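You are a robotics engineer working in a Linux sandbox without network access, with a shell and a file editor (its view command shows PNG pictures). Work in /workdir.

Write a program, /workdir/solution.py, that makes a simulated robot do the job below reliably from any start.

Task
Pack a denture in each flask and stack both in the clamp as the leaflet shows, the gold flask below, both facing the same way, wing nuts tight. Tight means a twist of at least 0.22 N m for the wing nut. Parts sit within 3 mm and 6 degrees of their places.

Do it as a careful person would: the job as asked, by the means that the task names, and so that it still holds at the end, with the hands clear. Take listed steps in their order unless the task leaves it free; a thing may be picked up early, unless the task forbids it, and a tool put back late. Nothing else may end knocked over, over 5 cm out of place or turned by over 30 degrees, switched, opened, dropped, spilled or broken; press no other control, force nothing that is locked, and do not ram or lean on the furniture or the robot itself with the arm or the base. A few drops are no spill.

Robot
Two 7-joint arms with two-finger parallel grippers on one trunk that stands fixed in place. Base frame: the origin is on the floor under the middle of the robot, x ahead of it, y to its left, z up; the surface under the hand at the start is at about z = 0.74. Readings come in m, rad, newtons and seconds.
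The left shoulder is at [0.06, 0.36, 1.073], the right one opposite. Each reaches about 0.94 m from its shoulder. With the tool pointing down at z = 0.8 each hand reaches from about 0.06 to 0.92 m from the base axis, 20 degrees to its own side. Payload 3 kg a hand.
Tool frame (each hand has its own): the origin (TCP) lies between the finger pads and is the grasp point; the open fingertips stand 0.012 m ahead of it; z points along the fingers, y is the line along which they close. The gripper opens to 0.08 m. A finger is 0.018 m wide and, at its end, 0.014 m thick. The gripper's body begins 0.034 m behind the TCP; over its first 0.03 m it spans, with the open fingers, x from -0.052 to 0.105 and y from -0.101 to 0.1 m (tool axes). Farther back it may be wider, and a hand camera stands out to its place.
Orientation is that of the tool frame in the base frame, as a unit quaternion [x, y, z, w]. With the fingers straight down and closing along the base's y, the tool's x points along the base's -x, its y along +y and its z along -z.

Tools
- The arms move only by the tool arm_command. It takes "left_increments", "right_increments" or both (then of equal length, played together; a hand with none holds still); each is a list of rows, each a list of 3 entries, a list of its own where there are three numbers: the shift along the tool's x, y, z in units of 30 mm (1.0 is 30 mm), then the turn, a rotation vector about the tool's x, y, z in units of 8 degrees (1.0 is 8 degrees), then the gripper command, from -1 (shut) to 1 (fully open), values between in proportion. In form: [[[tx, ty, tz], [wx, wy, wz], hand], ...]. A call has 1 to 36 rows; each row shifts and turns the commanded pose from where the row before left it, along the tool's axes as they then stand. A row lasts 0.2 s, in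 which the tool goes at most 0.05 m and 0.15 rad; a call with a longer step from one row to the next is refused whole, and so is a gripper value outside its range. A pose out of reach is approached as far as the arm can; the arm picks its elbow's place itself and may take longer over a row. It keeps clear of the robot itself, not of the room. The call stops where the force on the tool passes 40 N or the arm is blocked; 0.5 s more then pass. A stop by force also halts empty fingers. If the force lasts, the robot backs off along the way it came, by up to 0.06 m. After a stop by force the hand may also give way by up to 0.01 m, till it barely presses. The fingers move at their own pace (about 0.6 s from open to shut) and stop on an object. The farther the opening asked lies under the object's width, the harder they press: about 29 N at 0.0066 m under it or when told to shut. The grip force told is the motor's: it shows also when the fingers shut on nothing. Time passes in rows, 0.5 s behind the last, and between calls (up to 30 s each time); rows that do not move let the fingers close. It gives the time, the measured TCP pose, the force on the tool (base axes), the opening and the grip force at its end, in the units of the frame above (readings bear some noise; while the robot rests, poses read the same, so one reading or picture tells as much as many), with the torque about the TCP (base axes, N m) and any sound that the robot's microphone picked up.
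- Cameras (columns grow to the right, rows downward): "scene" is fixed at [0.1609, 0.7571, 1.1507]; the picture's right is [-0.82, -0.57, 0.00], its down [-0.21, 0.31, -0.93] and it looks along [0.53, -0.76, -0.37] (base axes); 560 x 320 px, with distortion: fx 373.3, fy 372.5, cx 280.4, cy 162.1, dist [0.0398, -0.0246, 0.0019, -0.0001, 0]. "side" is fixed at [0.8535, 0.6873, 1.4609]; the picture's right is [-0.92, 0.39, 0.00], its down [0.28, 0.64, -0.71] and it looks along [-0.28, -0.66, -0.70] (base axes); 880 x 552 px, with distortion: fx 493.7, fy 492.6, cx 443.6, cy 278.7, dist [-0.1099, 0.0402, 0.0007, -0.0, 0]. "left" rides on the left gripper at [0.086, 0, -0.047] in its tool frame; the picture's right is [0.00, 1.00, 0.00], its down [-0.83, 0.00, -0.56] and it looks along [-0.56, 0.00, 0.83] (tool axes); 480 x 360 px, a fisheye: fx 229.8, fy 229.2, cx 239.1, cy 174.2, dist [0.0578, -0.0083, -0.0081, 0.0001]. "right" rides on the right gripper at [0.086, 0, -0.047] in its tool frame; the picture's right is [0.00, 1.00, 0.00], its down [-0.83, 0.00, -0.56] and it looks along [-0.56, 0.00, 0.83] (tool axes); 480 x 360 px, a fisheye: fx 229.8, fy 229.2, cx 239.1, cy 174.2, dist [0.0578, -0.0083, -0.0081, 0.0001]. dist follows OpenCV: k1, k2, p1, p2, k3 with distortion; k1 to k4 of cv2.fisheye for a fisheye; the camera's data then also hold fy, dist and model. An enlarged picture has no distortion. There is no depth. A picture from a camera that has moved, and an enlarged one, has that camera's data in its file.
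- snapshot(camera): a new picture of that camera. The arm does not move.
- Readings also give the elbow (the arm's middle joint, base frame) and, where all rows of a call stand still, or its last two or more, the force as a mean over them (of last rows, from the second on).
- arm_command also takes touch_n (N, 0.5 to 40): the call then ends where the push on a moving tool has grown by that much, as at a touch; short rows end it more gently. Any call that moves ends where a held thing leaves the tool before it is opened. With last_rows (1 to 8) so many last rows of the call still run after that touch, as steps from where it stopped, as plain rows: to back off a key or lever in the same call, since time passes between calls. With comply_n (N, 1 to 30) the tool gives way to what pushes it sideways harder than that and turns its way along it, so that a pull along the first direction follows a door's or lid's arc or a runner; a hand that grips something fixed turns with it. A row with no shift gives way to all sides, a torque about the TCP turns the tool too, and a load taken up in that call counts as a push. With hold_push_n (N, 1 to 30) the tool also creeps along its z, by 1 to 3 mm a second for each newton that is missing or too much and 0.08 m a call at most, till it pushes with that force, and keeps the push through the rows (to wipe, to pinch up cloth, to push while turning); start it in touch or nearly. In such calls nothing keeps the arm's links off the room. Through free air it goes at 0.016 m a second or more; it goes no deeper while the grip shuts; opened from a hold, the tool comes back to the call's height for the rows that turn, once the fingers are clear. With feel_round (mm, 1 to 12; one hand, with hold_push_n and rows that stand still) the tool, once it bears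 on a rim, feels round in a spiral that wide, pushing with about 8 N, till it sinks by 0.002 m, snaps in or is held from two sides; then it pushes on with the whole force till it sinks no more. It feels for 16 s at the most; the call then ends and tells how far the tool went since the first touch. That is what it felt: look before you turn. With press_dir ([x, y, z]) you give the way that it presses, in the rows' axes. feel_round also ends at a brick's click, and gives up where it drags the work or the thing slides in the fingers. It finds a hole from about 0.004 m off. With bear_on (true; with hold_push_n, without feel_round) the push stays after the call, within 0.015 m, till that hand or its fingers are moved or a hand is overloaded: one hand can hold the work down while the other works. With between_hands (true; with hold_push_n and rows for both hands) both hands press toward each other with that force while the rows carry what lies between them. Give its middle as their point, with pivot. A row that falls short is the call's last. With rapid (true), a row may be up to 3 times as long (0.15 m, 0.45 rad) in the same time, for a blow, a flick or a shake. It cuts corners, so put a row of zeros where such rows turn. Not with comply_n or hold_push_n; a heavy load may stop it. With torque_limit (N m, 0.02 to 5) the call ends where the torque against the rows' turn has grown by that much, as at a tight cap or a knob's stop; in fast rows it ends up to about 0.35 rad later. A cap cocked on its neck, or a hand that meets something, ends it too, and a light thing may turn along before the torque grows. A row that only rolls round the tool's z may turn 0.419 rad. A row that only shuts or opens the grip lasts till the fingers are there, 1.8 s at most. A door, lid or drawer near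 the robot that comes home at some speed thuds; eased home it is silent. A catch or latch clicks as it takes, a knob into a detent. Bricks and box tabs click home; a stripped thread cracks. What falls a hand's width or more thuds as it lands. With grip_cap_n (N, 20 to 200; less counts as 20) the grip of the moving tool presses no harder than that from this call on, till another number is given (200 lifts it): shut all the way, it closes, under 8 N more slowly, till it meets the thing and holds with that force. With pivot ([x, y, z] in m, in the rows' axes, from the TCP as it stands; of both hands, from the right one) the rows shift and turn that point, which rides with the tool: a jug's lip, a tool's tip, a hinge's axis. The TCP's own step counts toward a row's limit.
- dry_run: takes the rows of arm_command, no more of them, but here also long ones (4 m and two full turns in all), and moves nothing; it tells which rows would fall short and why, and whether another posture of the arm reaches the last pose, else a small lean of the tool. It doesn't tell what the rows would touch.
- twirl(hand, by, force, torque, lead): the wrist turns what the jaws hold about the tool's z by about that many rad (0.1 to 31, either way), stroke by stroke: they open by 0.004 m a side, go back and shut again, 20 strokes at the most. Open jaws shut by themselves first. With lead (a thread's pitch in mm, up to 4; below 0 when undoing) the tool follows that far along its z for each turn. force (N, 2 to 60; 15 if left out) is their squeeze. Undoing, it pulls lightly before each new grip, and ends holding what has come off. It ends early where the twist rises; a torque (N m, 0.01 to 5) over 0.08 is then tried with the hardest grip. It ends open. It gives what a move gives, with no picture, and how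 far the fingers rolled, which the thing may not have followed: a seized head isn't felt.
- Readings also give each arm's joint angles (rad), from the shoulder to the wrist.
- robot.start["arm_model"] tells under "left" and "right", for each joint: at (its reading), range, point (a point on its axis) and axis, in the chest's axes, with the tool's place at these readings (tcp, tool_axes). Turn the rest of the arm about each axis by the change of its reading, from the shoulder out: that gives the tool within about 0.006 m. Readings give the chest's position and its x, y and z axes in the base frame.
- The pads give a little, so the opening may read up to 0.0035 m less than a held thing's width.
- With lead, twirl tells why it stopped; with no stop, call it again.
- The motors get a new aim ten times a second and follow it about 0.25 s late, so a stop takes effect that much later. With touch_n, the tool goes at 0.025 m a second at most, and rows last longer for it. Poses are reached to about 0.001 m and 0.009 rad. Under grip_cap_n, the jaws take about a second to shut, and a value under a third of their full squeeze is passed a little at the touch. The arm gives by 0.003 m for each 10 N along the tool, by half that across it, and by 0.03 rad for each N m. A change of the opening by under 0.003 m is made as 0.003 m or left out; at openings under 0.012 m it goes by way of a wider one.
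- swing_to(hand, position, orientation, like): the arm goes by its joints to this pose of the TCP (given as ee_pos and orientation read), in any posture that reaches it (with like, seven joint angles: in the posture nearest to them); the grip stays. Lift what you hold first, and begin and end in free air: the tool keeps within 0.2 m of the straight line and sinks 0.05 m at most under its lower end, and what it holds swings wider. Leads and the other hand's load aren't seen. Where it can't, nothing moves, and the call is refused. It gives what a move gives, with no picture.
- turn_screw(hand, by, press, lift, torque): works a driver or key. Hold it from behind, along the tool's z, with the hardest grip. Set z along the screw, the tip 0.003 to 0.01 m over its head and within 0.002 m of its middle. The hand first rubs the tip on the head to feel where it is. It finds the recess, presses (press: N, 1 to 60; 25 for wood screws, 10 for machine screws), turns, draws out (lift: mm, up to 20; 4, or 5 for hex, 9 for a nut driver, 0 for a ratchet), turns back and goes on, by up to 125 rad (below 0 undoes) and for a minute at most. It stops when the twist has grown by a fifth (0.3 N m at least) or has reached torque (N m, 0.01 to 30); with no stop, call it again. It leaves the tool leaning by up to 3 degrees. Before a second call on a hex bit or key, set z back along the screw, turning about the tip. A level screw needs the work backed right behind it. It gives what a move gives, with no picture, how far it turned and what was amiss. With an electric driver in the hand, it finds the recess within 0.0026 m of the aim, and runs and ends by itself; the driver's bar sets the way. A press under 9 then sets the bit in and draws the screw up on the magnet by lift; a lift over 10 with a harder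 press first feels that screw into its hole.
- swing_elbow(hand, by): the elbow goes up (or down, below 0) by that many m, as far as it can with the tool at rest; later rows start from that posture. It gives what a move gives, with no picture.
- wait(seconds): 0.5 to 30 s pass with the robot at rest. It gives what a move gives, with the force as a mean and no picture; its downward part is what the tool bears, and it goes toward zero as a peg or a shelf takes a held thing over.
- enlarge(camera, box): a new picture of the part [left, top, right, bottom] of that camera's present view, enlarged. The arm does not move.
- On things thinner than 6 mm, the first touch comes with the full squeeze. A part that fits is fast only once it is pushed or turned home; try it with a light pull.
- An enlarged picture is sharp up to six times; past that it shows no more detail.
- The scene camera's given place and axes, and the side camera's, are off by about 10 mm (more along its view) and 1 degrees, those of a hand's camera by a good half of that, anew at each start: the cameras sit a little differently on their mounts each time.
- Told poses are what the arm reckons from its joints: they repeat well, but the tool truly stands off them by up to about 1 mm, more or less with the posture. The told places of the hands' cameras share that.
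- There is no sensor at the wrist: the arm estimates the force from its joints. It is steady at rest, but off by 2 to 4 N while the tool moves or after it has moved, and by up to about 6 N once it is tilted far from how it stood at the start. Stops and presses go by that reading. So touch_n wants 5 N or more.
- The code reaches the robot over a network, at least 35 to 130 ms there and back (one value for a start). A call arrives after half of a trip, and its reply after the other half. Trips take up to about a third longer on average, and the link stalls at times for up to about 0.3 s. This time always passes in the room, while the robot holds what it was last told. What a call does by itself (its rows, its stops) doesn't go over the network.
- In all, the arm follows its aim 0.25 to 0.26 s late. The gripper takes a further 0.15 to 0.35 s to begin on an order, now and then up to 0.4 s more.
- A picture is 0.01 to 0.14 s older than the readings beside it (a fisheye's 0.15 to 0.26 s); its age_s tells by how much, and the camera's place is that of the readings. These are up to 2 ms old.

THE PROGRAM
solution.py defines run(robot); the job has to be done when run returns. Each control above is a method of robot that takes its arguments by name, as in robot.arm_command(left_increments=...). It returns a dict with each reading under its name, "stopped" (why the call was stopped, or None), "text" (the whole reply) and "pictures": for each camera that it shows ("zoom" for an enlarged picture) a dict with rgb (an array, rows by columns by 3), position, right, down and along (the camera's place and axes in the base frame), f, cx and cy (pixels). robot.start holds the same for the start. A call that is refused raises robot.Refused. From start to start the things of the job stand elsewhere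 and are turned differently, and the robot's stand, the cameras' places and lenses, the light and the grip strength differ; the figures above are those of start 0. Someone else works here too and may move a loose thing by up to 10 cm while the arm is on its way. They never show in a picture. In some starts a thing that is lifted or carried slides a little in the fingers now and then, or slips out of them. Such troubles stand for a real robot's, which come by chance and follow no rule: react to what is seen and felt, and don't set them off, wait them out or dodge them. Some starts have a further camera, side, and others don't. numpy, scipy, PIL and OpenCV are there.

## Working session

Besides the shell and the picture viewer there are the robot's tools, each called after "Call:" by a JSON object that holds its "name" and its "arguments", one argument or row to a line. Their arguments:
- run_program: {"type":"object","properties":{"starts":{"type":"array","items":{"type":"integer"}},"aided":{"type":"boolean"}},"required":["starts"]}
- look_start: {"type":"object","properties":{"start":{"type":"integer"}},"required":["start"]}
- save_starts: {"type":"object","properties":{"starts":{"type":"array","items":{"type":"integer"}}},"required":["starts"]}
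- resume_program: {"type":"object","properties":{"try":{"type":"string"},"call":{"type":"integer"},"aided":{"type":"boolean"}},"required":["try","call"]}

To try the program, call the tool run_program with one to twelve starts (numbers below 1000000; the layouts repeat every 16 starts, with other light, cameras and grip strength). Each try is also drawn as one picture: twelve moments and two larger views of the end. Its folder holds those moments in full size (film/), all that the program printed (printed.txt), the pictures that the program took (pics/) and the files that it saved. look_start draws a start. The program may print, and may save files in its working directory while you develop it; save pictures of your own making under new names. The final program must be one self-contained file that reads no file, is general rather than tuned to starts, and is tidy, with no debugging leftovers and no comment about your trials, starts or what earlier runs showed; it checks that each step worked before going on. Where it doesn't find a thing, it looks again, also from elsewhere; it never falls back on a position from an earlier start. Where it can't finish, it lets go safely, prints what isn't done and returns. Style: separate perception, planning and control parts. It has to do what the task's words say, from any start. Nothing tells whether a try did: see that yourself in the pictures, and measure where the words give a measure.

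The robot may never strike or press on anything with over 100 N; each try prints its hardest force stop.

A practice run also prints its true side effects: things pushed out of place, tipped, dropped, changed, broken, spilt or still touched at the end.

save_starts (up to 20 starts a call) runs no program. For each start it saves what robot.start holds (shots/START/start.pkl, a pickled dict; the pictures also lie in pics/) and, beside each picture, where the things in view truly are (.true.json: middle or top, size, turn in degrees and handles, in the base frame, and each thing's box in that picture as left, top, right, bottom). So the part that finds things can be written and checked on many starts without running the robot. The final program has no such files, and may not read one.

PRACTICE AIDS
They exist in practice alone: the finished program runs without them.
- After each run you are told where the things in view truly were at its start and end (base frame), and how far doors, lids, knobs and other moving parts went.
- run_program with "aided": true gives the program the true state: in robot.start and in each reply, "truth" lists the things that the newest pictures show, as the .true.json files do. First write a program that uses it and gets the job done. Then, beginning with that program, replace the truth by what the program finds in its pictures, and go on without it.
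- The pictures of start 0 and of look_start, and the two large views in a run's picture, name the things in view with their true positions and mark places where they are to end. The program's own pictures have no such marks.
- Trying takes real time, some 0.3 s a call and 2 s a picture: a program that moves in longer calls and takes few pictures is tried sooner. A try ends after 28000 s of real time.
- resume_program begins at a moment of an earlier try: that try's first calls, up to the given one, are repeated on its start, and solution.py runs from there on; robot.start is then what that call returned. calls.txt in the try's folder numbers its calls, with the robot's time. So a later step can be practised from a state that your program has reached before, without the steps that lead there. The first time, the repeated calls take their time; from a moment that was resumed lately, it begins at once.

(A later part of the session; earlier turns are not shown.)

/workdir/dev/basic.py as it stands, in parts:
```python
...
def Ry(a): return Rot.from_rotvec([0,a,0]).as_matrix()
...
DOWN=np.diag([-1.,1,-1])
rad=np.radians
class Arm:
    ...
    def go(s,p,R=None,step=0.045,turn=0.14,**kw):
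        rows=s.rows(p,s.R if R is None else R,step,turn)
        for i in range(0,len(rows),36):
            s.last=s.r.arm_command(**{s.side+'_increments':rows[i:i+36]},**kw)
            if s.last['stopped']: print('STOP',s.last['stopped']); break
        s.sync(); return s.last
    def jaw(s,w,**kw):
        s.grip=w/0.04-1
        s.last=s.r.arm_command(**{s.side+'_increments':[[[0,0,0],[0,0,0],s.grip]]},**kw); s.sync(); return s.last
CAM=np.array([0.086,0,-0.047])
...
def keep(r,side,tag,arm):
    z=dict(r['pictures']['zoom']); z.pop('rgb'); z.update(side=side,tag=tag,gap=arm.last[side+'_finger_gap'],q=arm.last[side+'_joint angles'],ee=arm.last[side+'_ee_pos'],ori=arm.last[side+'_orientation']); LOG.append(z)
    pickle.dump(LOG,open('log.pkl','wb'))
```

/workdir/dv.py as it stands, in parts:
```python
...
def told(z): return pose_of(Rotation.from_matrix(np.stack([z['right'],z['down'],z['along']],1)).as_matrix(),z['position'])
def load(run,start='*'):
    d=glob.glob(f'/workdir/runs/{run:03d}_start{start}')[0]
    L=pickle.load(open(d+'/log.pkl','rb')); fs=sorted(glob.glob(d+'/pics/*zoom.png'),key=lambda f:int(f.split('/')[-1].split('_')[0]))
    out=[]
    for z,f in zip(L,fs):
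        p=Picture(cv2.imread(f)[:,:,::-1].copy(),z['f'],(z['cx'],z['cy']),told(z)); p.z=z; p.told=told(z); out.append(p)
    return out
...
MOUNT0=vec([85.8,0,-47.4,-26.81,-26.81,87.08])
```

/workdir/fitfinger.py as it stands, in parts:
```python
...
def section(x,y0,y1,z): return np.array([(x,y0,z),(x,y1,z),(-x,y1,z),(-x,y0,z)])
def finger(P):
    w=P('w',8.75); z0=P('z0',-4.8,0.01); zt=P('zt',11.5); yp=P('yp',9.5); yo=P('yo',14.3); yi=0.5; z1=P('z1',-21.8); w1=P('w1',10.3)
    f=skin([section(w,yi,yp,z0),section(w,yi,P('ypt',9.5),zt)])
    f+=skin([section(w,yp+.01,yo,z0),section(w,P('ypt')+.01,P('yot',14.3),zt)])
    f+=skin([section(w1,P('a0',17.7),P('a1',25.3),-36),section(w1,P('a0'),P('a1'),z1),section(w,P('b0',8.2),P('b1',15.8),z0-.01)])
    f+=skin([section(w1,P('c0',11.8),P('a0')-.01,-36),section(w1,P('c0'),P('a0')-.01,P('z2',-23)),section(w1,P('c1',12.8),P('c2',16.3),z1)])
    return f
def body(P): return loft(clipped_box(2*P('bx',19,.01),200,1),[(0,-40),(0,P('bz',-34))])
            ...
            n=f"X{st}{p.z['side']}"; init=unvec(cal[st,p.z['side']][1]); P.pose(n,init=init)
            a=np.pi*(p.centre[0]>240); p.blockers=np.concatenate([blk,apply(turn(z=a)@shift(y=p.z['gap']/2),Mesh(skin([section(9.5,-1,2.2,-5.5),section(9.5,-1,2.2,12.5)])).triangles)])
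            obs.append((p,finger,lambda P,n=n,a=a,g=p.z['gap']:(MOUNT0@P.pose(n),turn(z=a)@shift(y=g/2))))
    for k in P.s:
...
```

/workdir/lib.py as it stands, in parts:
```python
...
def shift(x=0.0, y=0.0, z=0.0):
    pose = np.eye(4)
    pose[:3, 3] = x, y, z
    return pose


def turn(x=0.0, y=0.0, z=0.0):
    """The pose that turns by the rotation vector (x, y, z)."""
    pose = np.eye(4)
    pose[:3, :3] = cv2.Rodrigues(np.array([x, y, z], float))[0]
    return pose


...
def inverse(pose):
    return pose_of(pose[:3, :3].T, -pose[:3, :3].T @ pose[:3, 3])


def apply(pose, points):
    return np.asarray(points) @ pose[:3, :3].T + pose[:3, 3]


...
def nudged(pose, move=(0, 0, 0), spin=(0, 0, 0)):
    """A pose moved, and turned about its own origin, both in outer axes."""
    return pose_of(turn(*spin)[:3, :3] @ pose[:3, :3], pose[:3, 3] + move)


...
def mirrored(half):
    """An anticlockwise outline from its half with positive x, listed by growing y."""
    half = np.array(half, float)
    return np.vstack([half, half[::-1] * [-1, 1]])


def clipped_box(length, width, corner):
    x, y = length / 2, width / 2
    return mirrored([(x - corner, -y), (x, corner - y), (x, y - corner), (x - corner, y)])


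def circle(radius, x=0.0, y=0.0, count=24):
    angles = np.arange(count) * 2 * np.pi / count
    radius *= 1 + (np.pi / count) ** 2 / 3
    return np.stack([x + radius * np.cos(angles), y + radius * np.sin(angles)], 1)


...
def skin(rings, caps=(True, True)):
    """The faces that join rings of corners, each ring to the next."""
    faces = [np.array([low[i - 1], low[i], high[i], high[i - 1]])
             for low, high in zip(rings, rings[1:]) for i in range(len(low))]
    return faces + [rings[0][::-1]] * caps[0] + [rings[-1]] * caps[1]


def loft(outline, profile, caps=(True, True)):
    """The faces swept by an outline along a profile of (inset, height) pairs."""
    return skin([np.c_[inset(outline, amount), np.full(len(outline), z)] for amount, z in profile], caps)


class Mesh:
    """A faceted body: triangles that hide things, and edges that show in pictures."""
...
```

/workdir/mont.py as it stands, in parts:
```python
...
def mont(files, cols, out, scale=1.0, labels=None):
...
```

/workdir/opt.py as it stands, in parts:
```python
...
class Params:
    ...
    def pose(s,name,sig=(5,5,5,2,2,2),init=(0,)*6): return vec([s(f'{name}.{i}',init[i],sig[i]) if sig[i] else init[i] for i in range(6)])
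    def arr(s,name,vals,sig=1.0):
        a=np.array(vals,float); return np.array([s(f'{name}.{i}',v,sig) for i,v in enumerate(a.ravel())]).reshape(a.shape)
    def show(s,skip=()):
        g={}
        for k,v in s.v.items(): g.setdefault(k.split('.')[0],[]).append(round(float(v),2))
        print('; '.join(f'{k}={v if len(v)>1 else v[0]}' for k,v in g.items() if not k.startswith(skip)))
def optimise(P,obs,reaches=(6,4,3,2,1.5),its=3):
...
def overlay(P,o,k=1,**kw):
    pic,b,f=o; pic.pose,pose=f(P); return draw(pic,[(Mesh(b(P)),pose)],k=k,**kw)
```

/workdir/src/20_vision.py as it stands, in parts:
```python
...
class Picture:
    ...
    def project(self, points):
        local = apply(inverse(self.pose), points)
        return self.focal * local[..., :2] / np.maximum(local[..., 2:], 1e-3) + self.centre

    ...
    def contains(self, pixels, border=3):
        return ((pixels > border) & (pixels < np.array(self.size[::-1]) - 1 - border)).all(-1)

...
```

View /workdir/tmp/a.png

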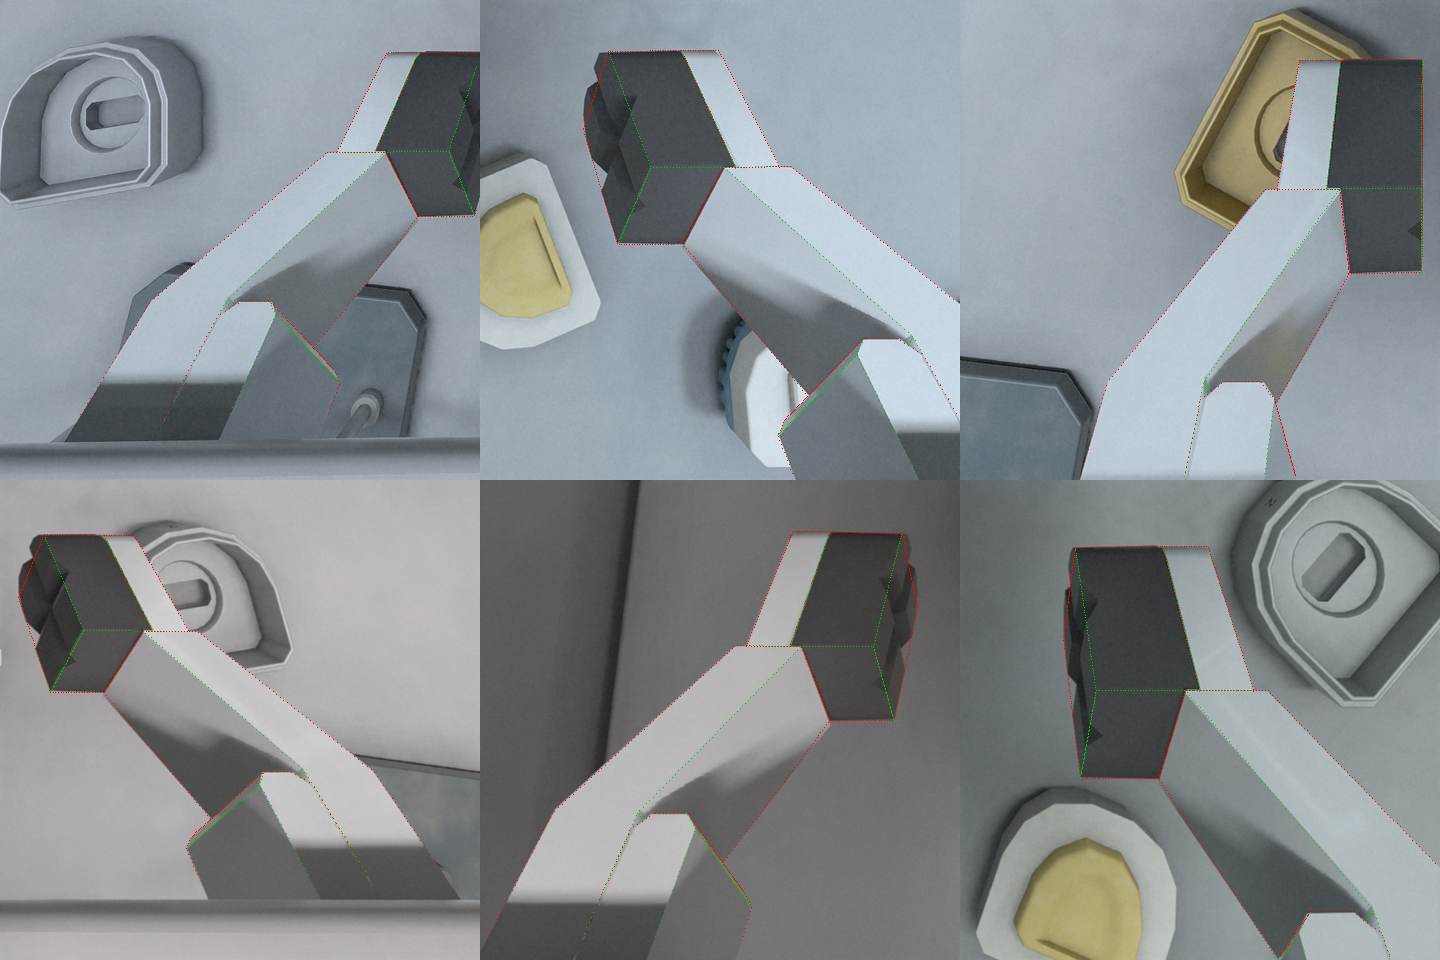

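```bash
cd /workdir
python3 - <<'E'
s=open('fitfinger.py').read()
s=s.replace("p.blockers=blk\n","p.blockers=np.concatenate([blk,apply(turn(z=a)@shift(y=p.z['gap']/2),Mesh(skin([section(9.5,-1,2.2,-5.5),section(9.5,-1,2.2,12.5)])).triangles)])\n").replace("yi=P('yi',0.3)","yi=0.5")
open('fitfinger.py','w').write(s)
E
python3 fitfinger.py
cat > fitparts.py <<'E'
from opt import *
from fitfinger import finger,body
FP=pickle.load(open('tmp/finger.pkl','rb'))
FM=Mesh(finger(FP)); BM=Mesh(body(FP))
def setup(p,st):
    p.X=FP.pose(f"X{st}{p.z['side']}"); p.pose=p.told@p.X; p.tool=p.told@inverse(MOUNT0)
    p.blockers=apply(p.tool,np.concatenate([BM.triangles+[0,0,.001]]+[apply(turn(z=a)@shift(y=p.z['gap']/2),FM.triangles) for a in (0,np.pi)]))
    return p
def flask(P):
    w=P('fw',46); b=P('fb',42)
    return mirrored([(P('f0',11.6),-b),(P('f1x',29),P('f1y',-35.2)),(P('f2x',41.1),P('f2y',-21)),(w,P('f3',-4.4)),(w,P('f4',31.6)),(P('f5',36.2),b)])
def boss(P,z0,z1): c=P('bc',1); return loft(clipped_box(P('bl',33),P('bw',15),P('bk',3)),[(0,z0),(0,z1-c),(c,z1)],(0,1))
def lid(P):
    z=P('lz',12); c=P('lc',.6); z0=P('lz0',7); i=P('li',6.8)
    return loft(flask(P),[(i+P('lj',1.2),0),(i,P('lj')),(i,z0),(0,z0),(0,z-c),(c,z)])+boss(P,z,P('lh',19))
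def top(P):
    h=P('th',36); c=P('tc',.5); i=P('ti',6)
    return loft(flask(P),[(0,0),(0,h-c),(c,h),(i-P('tc2',.5),h),(i,h-P('tc2')),(i,P('tp',28))])
def bottom(P):
    h=P('bh',33); s=P('bs',27); c=P('bsc',.6); a=P('ba',3); i=P('bi',6); fl=P('bfl',10); rz=P('rz',7); k=P('bk2',.8)
    f=loft(flask(P),[(0,0),(0,s-c),(c,s),(a,s),(a,h-k),(a+k,h),(i-P('bk3',.5),h),(i,h-P('bk3')),(P('bi2',8),fl)],(0,0))
    f+=loft(circle(P('rr',21)),[(-P('rc',.6),fl),(0,fl-P('rc')),(0,rz)],(0,0))
    f+=loft(clipped_box(P('sl',35),P('sw',17),P('sk',3.5)),[(0,rz),(0,P('sz',1.5))],(0,0))
    return f
def arch(P,n,v):
    a=P.arr(n,v); return mirrored(a)
def mould(P):
    h=P('mh',21); t=P('mt',27.5); c=P('mc',1)
    return loft(flask(P),[(P('mi0',8.5)+1,0),(P('mi0'),1),(P('mi',7),h)])+loft(arch(P,'ridge',[(7.7,-21.8),(19,-12.3),(24.9,1),(26,18.7),(22,24)]),[(0,h),(P('mtap',.5),t-c),(P('mtap')+c,t)],(0,1))
def denture(P):
    h=P('dh',10.5); c=P('dc',1)
    return loft(arch(P,'dent',[(8.2,-26),(21.3,-16.5),(27.8,-1.5),(29,20.5),(23.5,26)]),[(0,0),(P('dtap',0.0,.3),h-c),(P('dtap')+c,h)])
def disc(P):
    z=P('kz',3); h=P('kh',13.5); c=P('kc',1.2)
    return loft(circle(P('kr',20)),[(P('kc0',.8),0),(0,P('kc0')),(0,z)])+loft(circle(P('kk',6)),[(0,z),(0,h-c),(c,h)],(0,1))
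if __name__=='__main__':
    L=[setup(p,0) for p in load(6)]; V=[setup(p,0) for p in load(7,0) if p.z['tag']=='view' and p.z['side']=='left']
    T=[(bottom,0.439,0.233,153),(top,0.657,0.233,-95),(lid,0.688,0.35,-92),(mould,0.502,0.373,21),(denture,0.774,0.228,-136),(disc,0.812,0.337,4)]
    P=Params(); obs=[]; show=[]
    for i,(b,x,y,a) in enumerate(T):
        base=shift(x,y,.74)@turn(z=a*DEG); m=Mesh(b(P))
        for k,p in enumerate(L[7*i:7*i+(2 if i==0 else 3)]+V):
            if p.contains(p.project(base[:3,3])):
                obs.append((p,b,lambda P,p=p,i=i,base=base:(nudged(p.told,P.arr(f'v{id(p)}',[0,0,0],0.15)*MM)@p.X@P.pose('dX'),base@P.pose(f'o{i}',(1,1,1,0,0,1)))))
                if k<3 and p not in V: show.append(obs[-1])
    optimise(P,obs,(8,6,4,3,2,1.5)); P.show(('v',))
    pickle.dump(P,open('tmp/parts.pkl','wb'))
    mont([overlay(P,show[i]) for i in (0,1,3,6,9,10,12,13,15)],3,'tmp/a.png')
E
time python3 fitparts.py
```

```text
rms px 1.409092169984146
rms px 0.42322171698941785
w=8.94; z0=-4.8; zt=10.8; yp=9.42; yo=14.36; z1=-21.52; w1=10.31; ypt=9.44; yot=14.26; a0=17.58; a1=25.35; b0=8.08; b1=15.61; c0=11.6; z2=-22.87; c1=13.14; c2=15.73; bx=19.0; bz=-34.0; X0left=[-9.25, 0.68, -1.33, 0.32, 0.93, -0.04]; X0right=[-1.8, -1.1, -3.99, -0.05, 0.52, -0.68]; X2left=[-6.04, 0.94, -7.29, 0.11, 0.3, -0.58]; X2right=[-2.53, 1.75, 6.11, 0.04, 0.09, 0.2]
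rms px 0.3527426178462608
bh=33.39; bs=26.95; bsc=0.57; ba=2.96; bi=6.17; bfl=12.91; rz=8.51; bk2=1.09; fw=45.85; fb=41.9; f0=10.91; f1x=28.9; f1y=-34.87; f2x=40.87; f2y=-20.92; f3=-4.0; f4=31.95; f5=35.9; bk3=0.85; bi2=8.17; rr=19.77; rc=1.64; sl=33.96; sw=15.84; sk=3.26; sz=-0.29; th=36.02; tc=0.4; ti=6.61; tc2=0.98; tp=27.88; lz=11.37; lc=1.05; lz0=6.65; li=6.8; lj=1.2; lh=19.29; bc=1.41; bl=32.75; bw=14.69; bk=2.94; mh=19.06; mt=26.28; mc=0.36; mi0=8.38; mi=7.03; ridge=[7.94, -21.87, 18.98, -13.03, 24.91, 0.08, 25.91, 18.84, 21.02, 23.86]; mtap=0.71; dh=9.62; dc=0.38; dent=[8.89, -25.48, 21.14, -15.48, 27.68, -1.37, 28.7, 19.53, 22.03, 25.85]; dtap=0.78; kz=3.93; kh=13.14; kc=1.02; kr=19.88; kc0=0.38; kk=6.01; dX=[-0.22, 0.67, -0.08, -0.07, 0.07, -0.04]; o0=[-1.95, -0.5, 0.01, -0.01]; o1=[-0.2, 1.63, -0.53, -0.26]; o2=[0.88, 1.55, -0.68, 0.2]; o3=[2.09, -0.93, 0.37, -0.37]; o4=[-0.92, 0.55, 0.25, -0.41]; o5=[1.87, -0.74, 0.14, 0.53]
real	0m14.543s
user	0m23.914s
sys	0m0.240s
```

View /workdir/tmp/a.png

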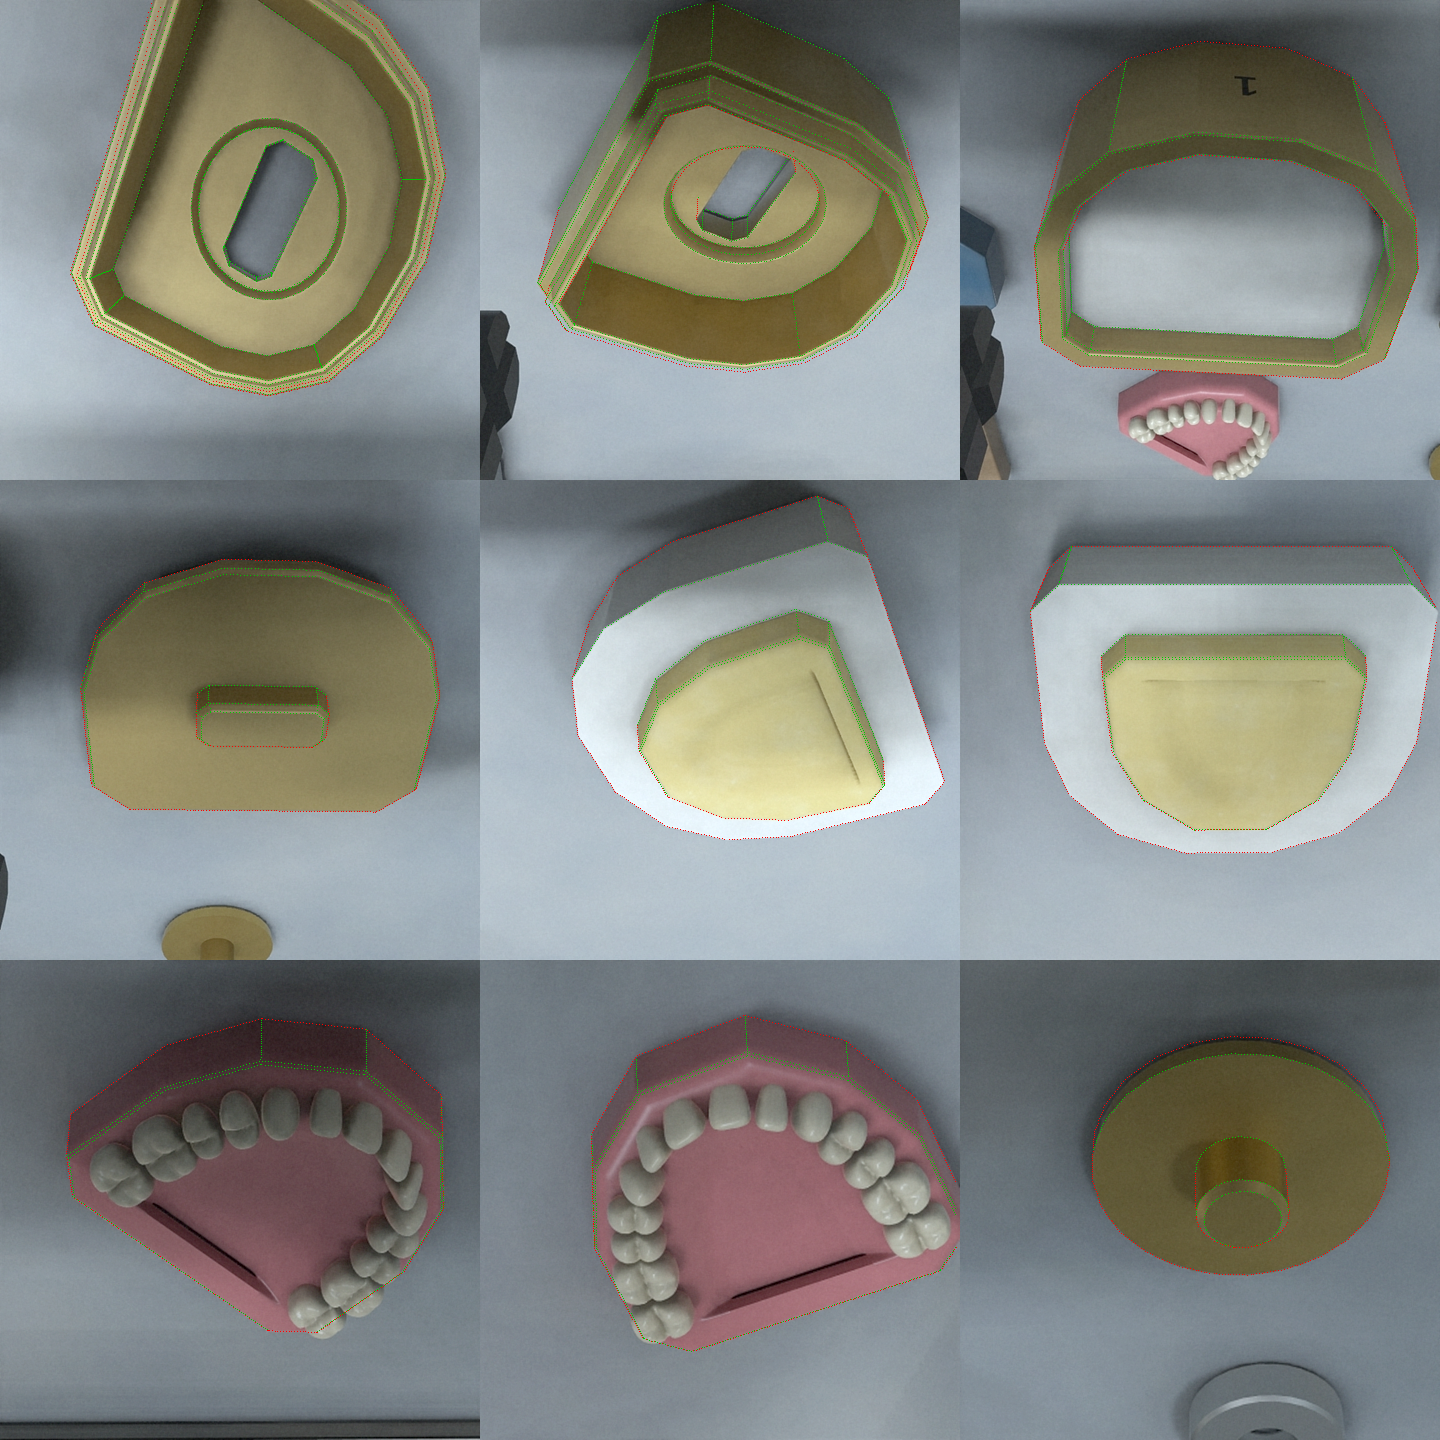

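```bash
cd /workdir
cat dev/basic.py > solution.py; cat >> solution.py <<'E'
def run(robot):
    A={s:Arm(robot,s) for s in ('left','right')}
    for s,g in (('left',1),('right',-1)):
        A[s].go([0.42,g*0.36,1.05],DOWN)
    for s,g in (('left',1),('right',-1)):
        a=A[s]
        a.go([0.36,g*0.2,1.05],Ry(rad(50))@DOWN); a.go(a.p)
        for w in (0.02,0.08):
            a.jaw(w); a.go(a.p)
            c=(w/2+0.010)*2350
            for u in (239-c,239+c):
                keep(robot.enlarge(camera=s,box=[u-65,215,u+65,345]),s,'finger',a)
        for x,y,t in ((0.42,0.34,18),(0.42,0.115,18),(0.58,0.115,14),(0.70,0.115,2),(0.72,0.34,4),(0.58,0.34,14)):
            T=Ry(rad(t))@DOWN
            for d in ((0,0),(0,0.04),(-0.04,0.0)):
                a.go(np.array([x+d[0],g*(y+d[1]),1.09])-T@CAM,T)
                if 'reach' in a.last['text']: print(x,y,'reach')
                time.sleep(0.0); a.go(a.p)
                keep(robot.enlarge(camera=s,box=[140,10,340,210]),s,'survey',a)
        a.go([0.42,g*0.36,1.05],DOWN)
E
```

```text
(no output)
```

Call:
{"name": "run_program", "arguments": {
  "starts": [0,1,2,3,4,5,6,7]
}}

```text
start 0: the program ran to its end; ended at 95 s after 132 calls; force stops 0; side effects: none; picture: runs/008_start0/film.png
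truly, at the start (base frame, m): flask clamp middle [0.586, 0.057, 0.843], turned 84.0 degrees; gold flask bottom middle [0.439, 0.233, 0.756], turned 153.0 degrees; knock-out disc middle [0.812, 0.337, 0.747], turned 4.0 degrees; plaster mould middle [0.502, 0.373, 0.754], turned 21.0 degrees; upper denture middle [0.774, 0.228, 0.748], turned -136.0 degrees; gold flask top middle [0.657, 0.233, 0.758], turned -95.0 degrees; gold flask lid middle [0.688, 0.35, 0.749], turned -92.0 degrees; silver flask bottom middle [0.442, -0.052, 0.756], turned -81.0 degrees; knock-out disc middle [0.76, -0.261, 0.747], turned -63.0 degrees; plaster mould middle [0.478, -0.219, 0.754], turned -45.0 degrees; upper denture middle [0.78, -0.113, 0.748], turned -83.0 degrees; silver flask top middle [0.689, -0.121, 0.758], turned -85.0 degrees; silver flask lid middle [0.649, -0.299, 0.749], turned 94.0 degrees; pressure bar middle [0.689, 0.084, 0.746], turned -91.0 degrees; red spring middle [0.775, 0.136, 0.761], turned -177.0 degrees; thick washer middle [0.735, 0.051, 0.743], turned -135.0 degrees
truly, at the end (base frame, m): flask clamp middle [0.586, 0.057, 0.843], turned 84.0 degrees; gold flask bottom middle [0.439, 0.233, 0.756], turned 153.0 degrees; knock-out disc middle [0.812, 0.337, 0.747], turned 4.0 degrees; plaster mould middle [0.502, 0.373, 0.754], turned 21.0 degrees; upper denture middle [0.774, 0.228, 0.748], turned -136.0 degrees; gold flask top middle [0.657, 0.233, 0.758], turned -95.0 degrees; gold flask lid middle [0.688, 0.35, 0.749], turned -92.0 degrees; silver flask bottom middle [0.442, -0.052, 0.756], turned -81.0 degrees; knock-out disc middle [0.76, -0.261, 0.747], turned -63.0 degrees; plaster mould middle [0.478, -0.219, 0.754], turned -45.0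 degrees; upper denture middle [0.78, -0.113, 0.748], turned -83.0 degrees; silver flask top middle [0.689, -0.121, 0.758], turned -85.0 degrees; silver flask lid middle [0.649, -0.299, 0.749], turned 94.0 degrees; pressure bar middle [0.689, 0.084, 0.746], turned -91.0 degrees; red spring middle [0.775, 0.136, 0.761], turned -177.0 degrees; thick washer middle [0.735, 0.051, 0.743], turned -135.0 degrees

start 1: the program ran to its end; ended at 96 s after 132 calls; force stops 0; side effects: none; picture: runs/008_start1/film.png
truly, at the start (base frame, m): flask clamp middle [0.594, 0.011, 0.843], turned -94.0 degrees; gold flask bottom middle [0.459, 0.148, 0.756], turned -94.0 degrees; knock-out disc middle [0.783, 0.154, 0.747], turned 22.0 degrees; plaster mould middle [0.486, 0.332, 0.754], turned -72.0 degrees; upper denture middle [0.83, 0.344, 0.748], turned 9.0 degrees; gold flask top middle [0.669, 0.177, 0.758], turned -90.0 degrees; gold flask lid middle [0.656, 0.294, 0.749], turned 168.0 degrees; silver flask bottom middle [0.438, 0.024, 0.756], turned -67.0 degrees; knock-out disc middle [0.606, -0.211, 0.747], turned -130.0 degrees; plaster mould middle [0.451, -0.135, 0.754], turned -82.0 degrees; upper denture middle [0.762, -0.154, 0.748], turned 170.0 degrees; silver flask top middle [0.485, -0.298, 0.758], turned -101.0 degrees; silver flask lid middle [0.734, -0.402, 0.749], turned -91.0 degrees; pressure bar middle [0.697, 0.015, 0.746], turned -90.0 degrees; red spring middle [0.521, -0.121, 0.751], turned -159.0 degrees; thick washer middle [0.523, -0.195, 0.743], turned -50.0 degrees
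truly, at the end (base frame, m): flask clamp middle [0.594, 0.011, 0.843], turned -94.0 degrees; gold flask bottom middle [0.459, 0.148, 0.756], turned -94.0 degrees; knock-out disc middle [0.783, 0.154, 0.747], turned 22.0 degrees; plaster mould middle [0.486, 0.332, 0.754], turned -72.0 degrees; upper denture middle [0.83, 0.344, 0.748], turned 9.0 degrees; gold flask top middle [0.669, 0.177, 0.758], turned -90.0 degrees; gold flask lid middle [0.656, 0.294, 0.749], turned 168.0 degrees; silver flask bottom middle [0.438, 0.024, 0.756], turned -67.0 degrees; knock-out disc middle [0.606, -0.211, 0.747], turned -130.0 degrees; plaster mould middle [0.451, -0.135, 0.754], turned -82.0 degrees; upper denture middle [0.762, -0.154, 0.748], turned 170.0 degrees; silver flask top middle [0.485, -0.298, 0.758], turned -101.0 degrees; silver flask lid middle [0.734, -0.402, 0.749], turned -91.0 degrees; pressure bar middle [0.697, 0.015, 0.746], turned -90.0 degrees; red spring middle [0.521, -0.121, 0.751], turned -159.0 degrees; thick washer middle [0.523, -0.195, 0.743], turned -50.0 degrees

start 2: the program ran to its end; ended at 110 s after 132 calls; force stops 0; side effects: none; picture: runs/008_start2/film.png
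truly, at the start (base frame, m): flask clamp middle [0.494, 0.014, 0.843], turned 171.0 degrees; gold flask bottom middle [0.449, 0.182, 0.756], turned -87.0 degrees; knock-out disc middle [0.77, 0.287, 0.747], turned -113.0 degrees; plaster mould middle [0.45, 0.402, 0.754], turned -39.0 degrees; upper denture middle [0.768, 0.211, 0.748], turned 1.0 degrees; gold flask top middle [0.6, 0.239, 0.758], turned -93.0 degrees; gold flask lid middle [0.676, 0.361, 0.749], turned -85.0 degrees; silver flask bottom middle [0.422, -0.127, 0.756], turned -46.0 degrees; knock-out disc middle [0.588, -0.144, 0.747], turned 178.0 degrees; plaster mould middle [0.552, -0.251, 0.754], turned -112.0 degrees; upper denture middle [0.77, -0.112, 0.748], turned -101.0 degrees; silver flask top middle [0.675, -0.093, 0.758], turned -98.0 degrees; silver flask lid middle [0.757, -0.311, 0.749], turned 159.0 degrees; pressure bar middle [0.697, 0.065, 0.746], turned -90.0 degrees; red spring middle [0.784, 0.342, 0.751], turned -9.0 degrees; thick washer middle [0.748, 0.277, 0.747], turned 169.0 degrees
truly, at the end (base frame, m): flask clamp middle [0.494, 0.014, 0.843], turned 171.0 degrees; gold flask bottom middle [0.449, 0.182, 0.756], turned -87.0 degrees; knock-out disc middle [0.77, 0.287, 0.747], turned -113.0 degrees; plaster mould middle [0.45, 0.402, 0.754], turned -39.0 degrees; upper denture middle [0.768, 0.211, 0.748], turned 1.0 degrees; gold flask top middle [0.6, 0.239, 0.758], turned -93.0 degrees; gold flask lid middle [0.676, 0.361, 0.749], turned -85.0 degrees; silver flask bottom middle [0.422, -0.127, 0.756], turned -46.0 degrees; knock-out disc middle [0.588, -0.144, 0.747], turned 178.0 degrees; plaster mould middle [0.552, -0.251, 0.754], turned -112.0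 degrees; upper denture middle [0.77, -0.112, 0.748], turned -101.0 degrees; silver flask top middle [0.675, -0.093, 0.758], turned -98.0 degrees; silver flask lid middle [0.757, -0.311, 0.749], turned 159.0 degrees; pressure bar middle [0.697, 0.065, 0.746], turned -90.0 degrees; red spring middle [0.784, 0.342, 0.751], turned -9.0 degrees; thick washer middle [0.748, 0.277, 0.747], turned 169.0 degrees

start 3: the program ran to its end; ended at 111 s after 132 calls; force stops 0; side effects: none; picture: runs/008_start3/film.png
truly, at the start (base frame, m): flask clamp middle [0.511, 0.094, 0.843], turned -4.0 degrees; gold flask bottom middle [0.393, 0.231, 0.756], turned -30.0 degrees; knock-out disc middle [0.794, 0.323, 0.747], turned -10.0 degrees; plaster mould middle [0.566, 0.397, 0.754], turned 64.0 degrees; upper denture middle [0.798, 0.226, 0.748], turned -89.0 degrees; gold flask top middle [0.668, 0.228, 0.758], turned -87.0 degrees; gold flask lid middle [0.544, 0.254, 0.749], turned 49.0 degrees; silver flask bottom middle [0.503, -0.066, 0.756], turned 110.0 degrees; knock-out disc middle [0.525, -0.298, 0.747], turned 123.0 degrees; plaster mould middle [0.384, -0.238, 0.754], turned 39.0 degrees; upper denture middle [0.791, -0.148, 0.748], turned -21.0 degrees; silver flask top middle [0.661, -0.102, 0.758], turned -103.0 degrees; silver flask lid middle [0.679, -0.264, 0.749], turned -100.0 degrees; pressure bar middle [0.697, 0.065, 0.746], turned -90.0 degrees; red spring middle [0.617, -0.015, 0.751], turned 33.0 degrees; thick washer middle [0.665, 0.325, 0.743], turned 107.0 degrees
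truly, at the end (base frame, m): flask clamp middle [0.511, 0.094, 0.843], turned -4.0 degrees; gold flask bottom middle [0.393, 0.231, 0.756], turned -30.0 degrees; knock-out disc middle [0.794, 0.323, 0.747], turned -10.0 degrees; plaster mould middle [0.566, 0.397, 0.754], turned 64.0 degrees; upper denture middle [0.798, 0.226, 0.748], turned -89.0 degrees; gold flask top middle [0.668, 0.228, 0.758], turned -87.0 degrees; gold flask lid middle [0.544, 0.254, 0.749], turned 49.0 degrees; silver flask bottom middle [0.503, -0.066, 0.756], turned 110.0 degrees; knock-out disc middle [0.525, -0.298, 0.747], turned 123.0 degrees; plaster mould middle [0.384, -0.238, 0.754], turned 39.0 degrees; upper denture middle [0.791, -0.148, 0.748], turned -21.0 degrees; silver flask top middle [0.661, -0.102, 0.758], turned -103.0 degrees; silver flask lid middle [0.679, -0.264, 0.749], turned -100.0 degrees; pressure bar middle [0.697, 0.065, 0.746], turned -90.0 degrees; red spring middle [0.617, -0.015, 0.751], turned 33.0 degrees; thick washer middle [0.665, 0.325, 0.743], turned 107.0 degrees

start 4: the program ran to its end; ended at 101 s after 132 calls; force stops 0; side effects: none; picture: runs/008_start4/film.png
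truly, at the start (base frame, m): flask clamp middle [0.609, 0.057, 0.843], turned -90.0 degrees; gold flask bottom middle [0.429, 0.184, 0.756], turned 75.0 degrees; knock-out disc middle [0.781, 0.338, 0.747], turned 115.0 degrees; plaster mould middle [0.398, 0.322, 0.754], turned -36.0 degrees; upper denture middle [0.551, 0.323, 0.748], turned -20.0 degrees; gold flask top middle [0.742, 0.23, 0.758], turned -76.0 degrees; gold flask lid middle [0.684, 0.362, 0.749], turned -85.0 degrees; silver flask bottom middle [0.556, -0.14, 0.756], turned 168.0 degrees; knock-out disc middle [0.773, -0.19, 0.747], turned -80.0 degrees; plaster mould middle [0.521, -0.277, 0.754], turned -131.0 degrees; upper denture middle [0.625, -0.322, 0.748], turned 84.0 degrees; silver flask top middle [0.675, -0.104, 0.758], turned -91.0 degrees; silver flask lid middle [0.669, -0.219, 0.749], turned -90.0 degrees; pressure bar middle [0.704, 0.05, 0.746], turned -92.0 degrees; red spring middle [0.777, 0.417, 0.751], turned -71.0 degrees; thick washer middle [0.79, -0.175, 0.747], turned 130.0 degrees
truly, at the end (base frame, m): flask clamp middle [0.609, 0.057, 0.843], turned -90.0 degrees; gold flask bottom middle [0.429, 0.184, 0.756], turned 75.0 degrees; knock-out disc middle [0.781, 0.338, 0.747], turned 115.0 degrees; plaster mould middle [0.398, 0.322, 0.754], turned -36.0 degrees; upper denture middle [0.551, 0.323, 0.748], turned -20.0 degrees; gold flask top middle [0.742, 0.23, 0.758], turned -76.0 degrees; gold flask lid middle [0.684, 0.362, 0.749], turned -85.0 degrees; silver flask bottom middle [0.556, -0.14, 0.756], turned 168.0 degrees; knock-out disc middle [0.773, -0.19, 0.747], turned -80.0 degrees; plaster mould middle [0.521, -0.277, 0.754], turned -131.0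 degrees; upper denture middle [0.625, -0.322, 0.748], turned 84.0 degrees; silver flask top middle [0.675, -0.104, 0.758], turned -91.0 degrees; silver flask lid middle [0.669, -0.219, 0.749], turned -90.0 degrees; pressure bar middle [0.704, 0.05, 0.746], turned -92.0 degrees; red spring middle [0.777, 0.417, 0.751], turned -71.0 degrees; thick washer middle [0.79, -0.175, 0.747], turned 130.0 degrees

start 5: the program ran to its end; ended at 103 s after 132 calls; force stops 0; side effects: none; picture: runs/008_start5/film.png
truly, at the start (base frame, m): flask clamp middle [0.595, -0.035, 0.843], turned -90.0 degrees; gold flask bottom middle [0.554, 0.119, 0.756], turned 167.0 degrees; knock-out disc middle [0.815, 0.329, 0.747], turned -127.0 degrees; plaster mould middle [0.415, 0.229, 0.754], turned 10.0 degrees; upper denture middle [0.763, 0.218, 0.748], turned 170.0 degrees; gold flask top middle [0.669, 0.127, 0.758], turned -90.0 degrees; gold flask lid middle [0.596, 0.267, 0.749], turned 4.0 degrees; silver flask bottom middle [0.464, -0.172, 0.756], turned -80.0 degrees; knock-out disc middle [0.809, -0.301, 0.747], turned -112.0 degrees; plaster mould middle [0.49, -0.307, 0.754], turned -140.0 degrees; upper denture middle [0.7, -0.242, 0.748], turned -158.0 degrees; silver flask top middle [0.435, -0.046, 0.758], turned -6.0 degrees; silver flask lid middle [0.612, -0.351, 0.749], turned -7.0 degrees; pressure bar middle [0.692, -0.058, 0.746], turned 86.0 degrees; red spring middle [0.751, 0.131, 0.751], turned -120.0 degrees; thick washer middle [0.831, -0.3, 0.747], turned -122.0 degrees
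truly, at the end (base frame, m): flask clamp middle [0.595, -0.035, 0.843], turned -90.0 degrees; gold flask bottom middle [0.554, 0.119, 0.756], turned 167.0 degrees; knock-out disc middle [0.815, 0.329, 0.747], turned -127.0 degrees; plaster mould middle [0.415, 0.229, 0.754], turned 10.0 degrees; upper denture middle [0.763, 0.218, 0.748], turned 170.0 degrees; gold flask top middle [0.669, 0.127, 0.758], turned -90.0 degrees; gold flask lid middle [0.596, 0.267, 0.749], turned 4.0 degrees; silver flask bottom middle [0.464, -0.172, 0.756], turned -80.0 degrees; knock-out disc middle [0.809, -0.301, 0.747], turned -112.0 degrees; plaster mould middle [0.49, -0.307, 0.754], turned -140.0 degrees; upper denture middle [0.7, -0.242, 0.748], turned -158.0 degrees; silver flask top middle [0.435, -0.046, 0.758], turned -6.0 degrees; silver flask lid middle [0.612, -0.351, 0.749], turned -7.0 degrees; pressure bar middle [0.692, -0.058, 0.746], turned 86.0 degrees; red spring middle [0.751, 0.131, 0.751], turned -120.0 degrees; thick washer middle [0.831, -0.3, 0.747], turned -122.0 degrees

start 6: the program ran to its end; ended at 99 s after 132 calls; force stops 0; side effects: none; picture: runs/008_start6/film.png
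truly, at the start (base frame, m): flask clamp middle [0.591, 0.075, 0.843], turned -92.0 degrees; gold flask bottom middle [0.453, 0.243, 0.756], turned -39.0 degrees; knock-out disc middle [0.747, 0.35, 0.747], turned 107.0 degrees; plaster mould middle [0.485, 0.382, 0.754], turned -53.0 degrees; upper denture middle [0.681, 0.216, 0.748], turned -74.0 degrees; gold flask top middle [0.457, 0.059, 0.758], turned 87.0 degrees; gold flask lid middle [0.64, 0.327, 0.749], turned 21.0 degrees; silver flask bottom middle [0.429, -0.063, 0.756], turned 12.0 degrees; knock-out disc middle [0.658, -0.366, 0.747], turned -45.0 degrees; plaster mould middle [0.503, -0.278, 0.754], turned 159.0 degrees; upper denture middle [0.586, -0.088, 0.748], turned -60.0 degrees; silver flask top middle [0.697, -0.1, 0.758], turned 73.0 degrees; silver flask lid middle [0.669, -0.219, 0.749], turned -90.0 degrees; pressure bar middle [0.702, 0.066, 0.746], turned -94.0 degrees; red spring middle [0.77, 0.232, 0.751], turned -45.0 degrees; thick washer middle [0.795, -0.023, 0.75], turned 42.0 degrees
truly, at the end (base frame, m): flask clamp middle [0.591, 0.075, 0.843], turned -92.0 degrees; gold flask bottom middle [0.453, 0.243, 0.756], turned -39.0 degrees; knock-out disc middle [0.747, 0.35, 0.747], turned 107.0 degrees; plaster mould middle [0.485, 0.382, 0.754], turned -53.0 degrees; upper denture middle [0.681, 0.216, 0.748], turned -74.0 degrees; gold flask top middle [0.457, 0.059, 0.758], turned 87.0 degrees; gold flask lid middle [0.64, 0.327, 0.749], turned 21.0 degrees; silver flask bottom middle [0.429, -0.063, 0.756], turned 12.0 degrees; knock-out disc middle [0.658, -0.366, 0.747], turned -45.0 degrees; plaster mould middle [0.503, -0.278, 0.754], turned 159.0 degrees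; upper denture middle [0.586, -0.088, 0.748], turned -60.0 degrees; silver flask top middle [0.697, -0.1, 0.758], turned 73.0 degrees; silver flask lid middle [0.669, -0.219, 0.749], turned -90.0 degrees; pressure bar middle [0.702, 0.066, 0.746], turned -94.0 degrees; red spring middle [0.77, 0.232, 0.751], turned -45.0 degrees; thick washer middle [0.795, -0.023, 0.75], turned 42.0 degrees

start 7: the program ran to its end; ended at 98 s after 132 calls; force stops 0; side effects: none; picture: runs/008_start7/film.png
truly, at the start (base frame, m): flask clamp middle [0.599, 0.012, 0.843], turned -93.0 degrees; gold flask bottom middle [0.55, 0.198, 0.756], turned -121.0 degrees; knock-out disc middle [0.577, 0.315, 0.747], turned 60.0 degrees; plaster mould middle [0.468, 0.35, 0.754], turned -126.0 degrees; upper denture middle [0.838, 0.369, 0.748], turned -99.0 degrees; gold flask top middle [0.668, 0.168, 0.758], turned -89.0 degrees; gold flask lid middle [0.677, 0.278, 0.749], turned -92.0 degrees; silver flask bottom middle [0.42, -0.068, 0.756], turned 173.0 degrees; knock-out disc middle [0.594, -0.265, 0.747], turned -13.0 degrees; plaster mould middle [0.488, -0.253, 0.754], turned -115.0 degrees; upper denture middle [0.724, -0.159, 0.748], turned 96.0 degrees; silver flask top middle [0.841, -0.334, 0.758], turned 119.0 degrees; silver flask lid middle [0.679, -0.402, 0.749], turned -50.0 degrees; pressure bar middle [0.7, -0.021, 0.746], turned -94.0 degrees; red spring middle [0.792, 0.163, 0.751], turned 126.0 degrees; thick washer middle [0.803, 0.101, 0.751], turned -136.0 degrees
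truly, at the end (base frame, m): flask clamp middle [0.599, 0.012, 0.843], turned -93.0 degrees; gold flask bottom middle [0.55, 0.198, 0.756], turned -121.0 degrees; knock-out disc middle [0.577, 0.315, 0.747], turned 60.0 degrees; plaster mould middle [0.468, 0.35, 0.754], turned -126.0 degrees; upper denture middle [0.838, 0.369, 0.748], turned -99.0 degrees; gold flask top middle [0.668, 0.168, 0.758], turned -89.0 degrees; gold flask lid middle [0.677, 0.278, 0.749], turned -92.0 degrees; silver flask bottom middle [0.42, -0.068, 0.756], turned 173.0 degrees; knock-out disc middle [0.594, -0.265, 0.747], turned -13.0 degrees; plaster mould middle [0.488, -0.253, 0.754], turned -115.0 degrees; upper denture middle [0.724, -0.159, 0.748], turned 96.0 degrees; silver flask top middle [0.841, -0.334, 0.758], turned 119.0 degrees; silver flask lid middle [0.679, -0.402, 0.749], turned -50.0 degrees; pressure bar middle [0.7, -0.021, 0.746], turned -94.0 degrees; red spring middle [0.792, 0.163, 0.751], turned 126.0 degrees; thick washer middle [0.803, 0.101, 0.751], turned -136.0 degrees
```

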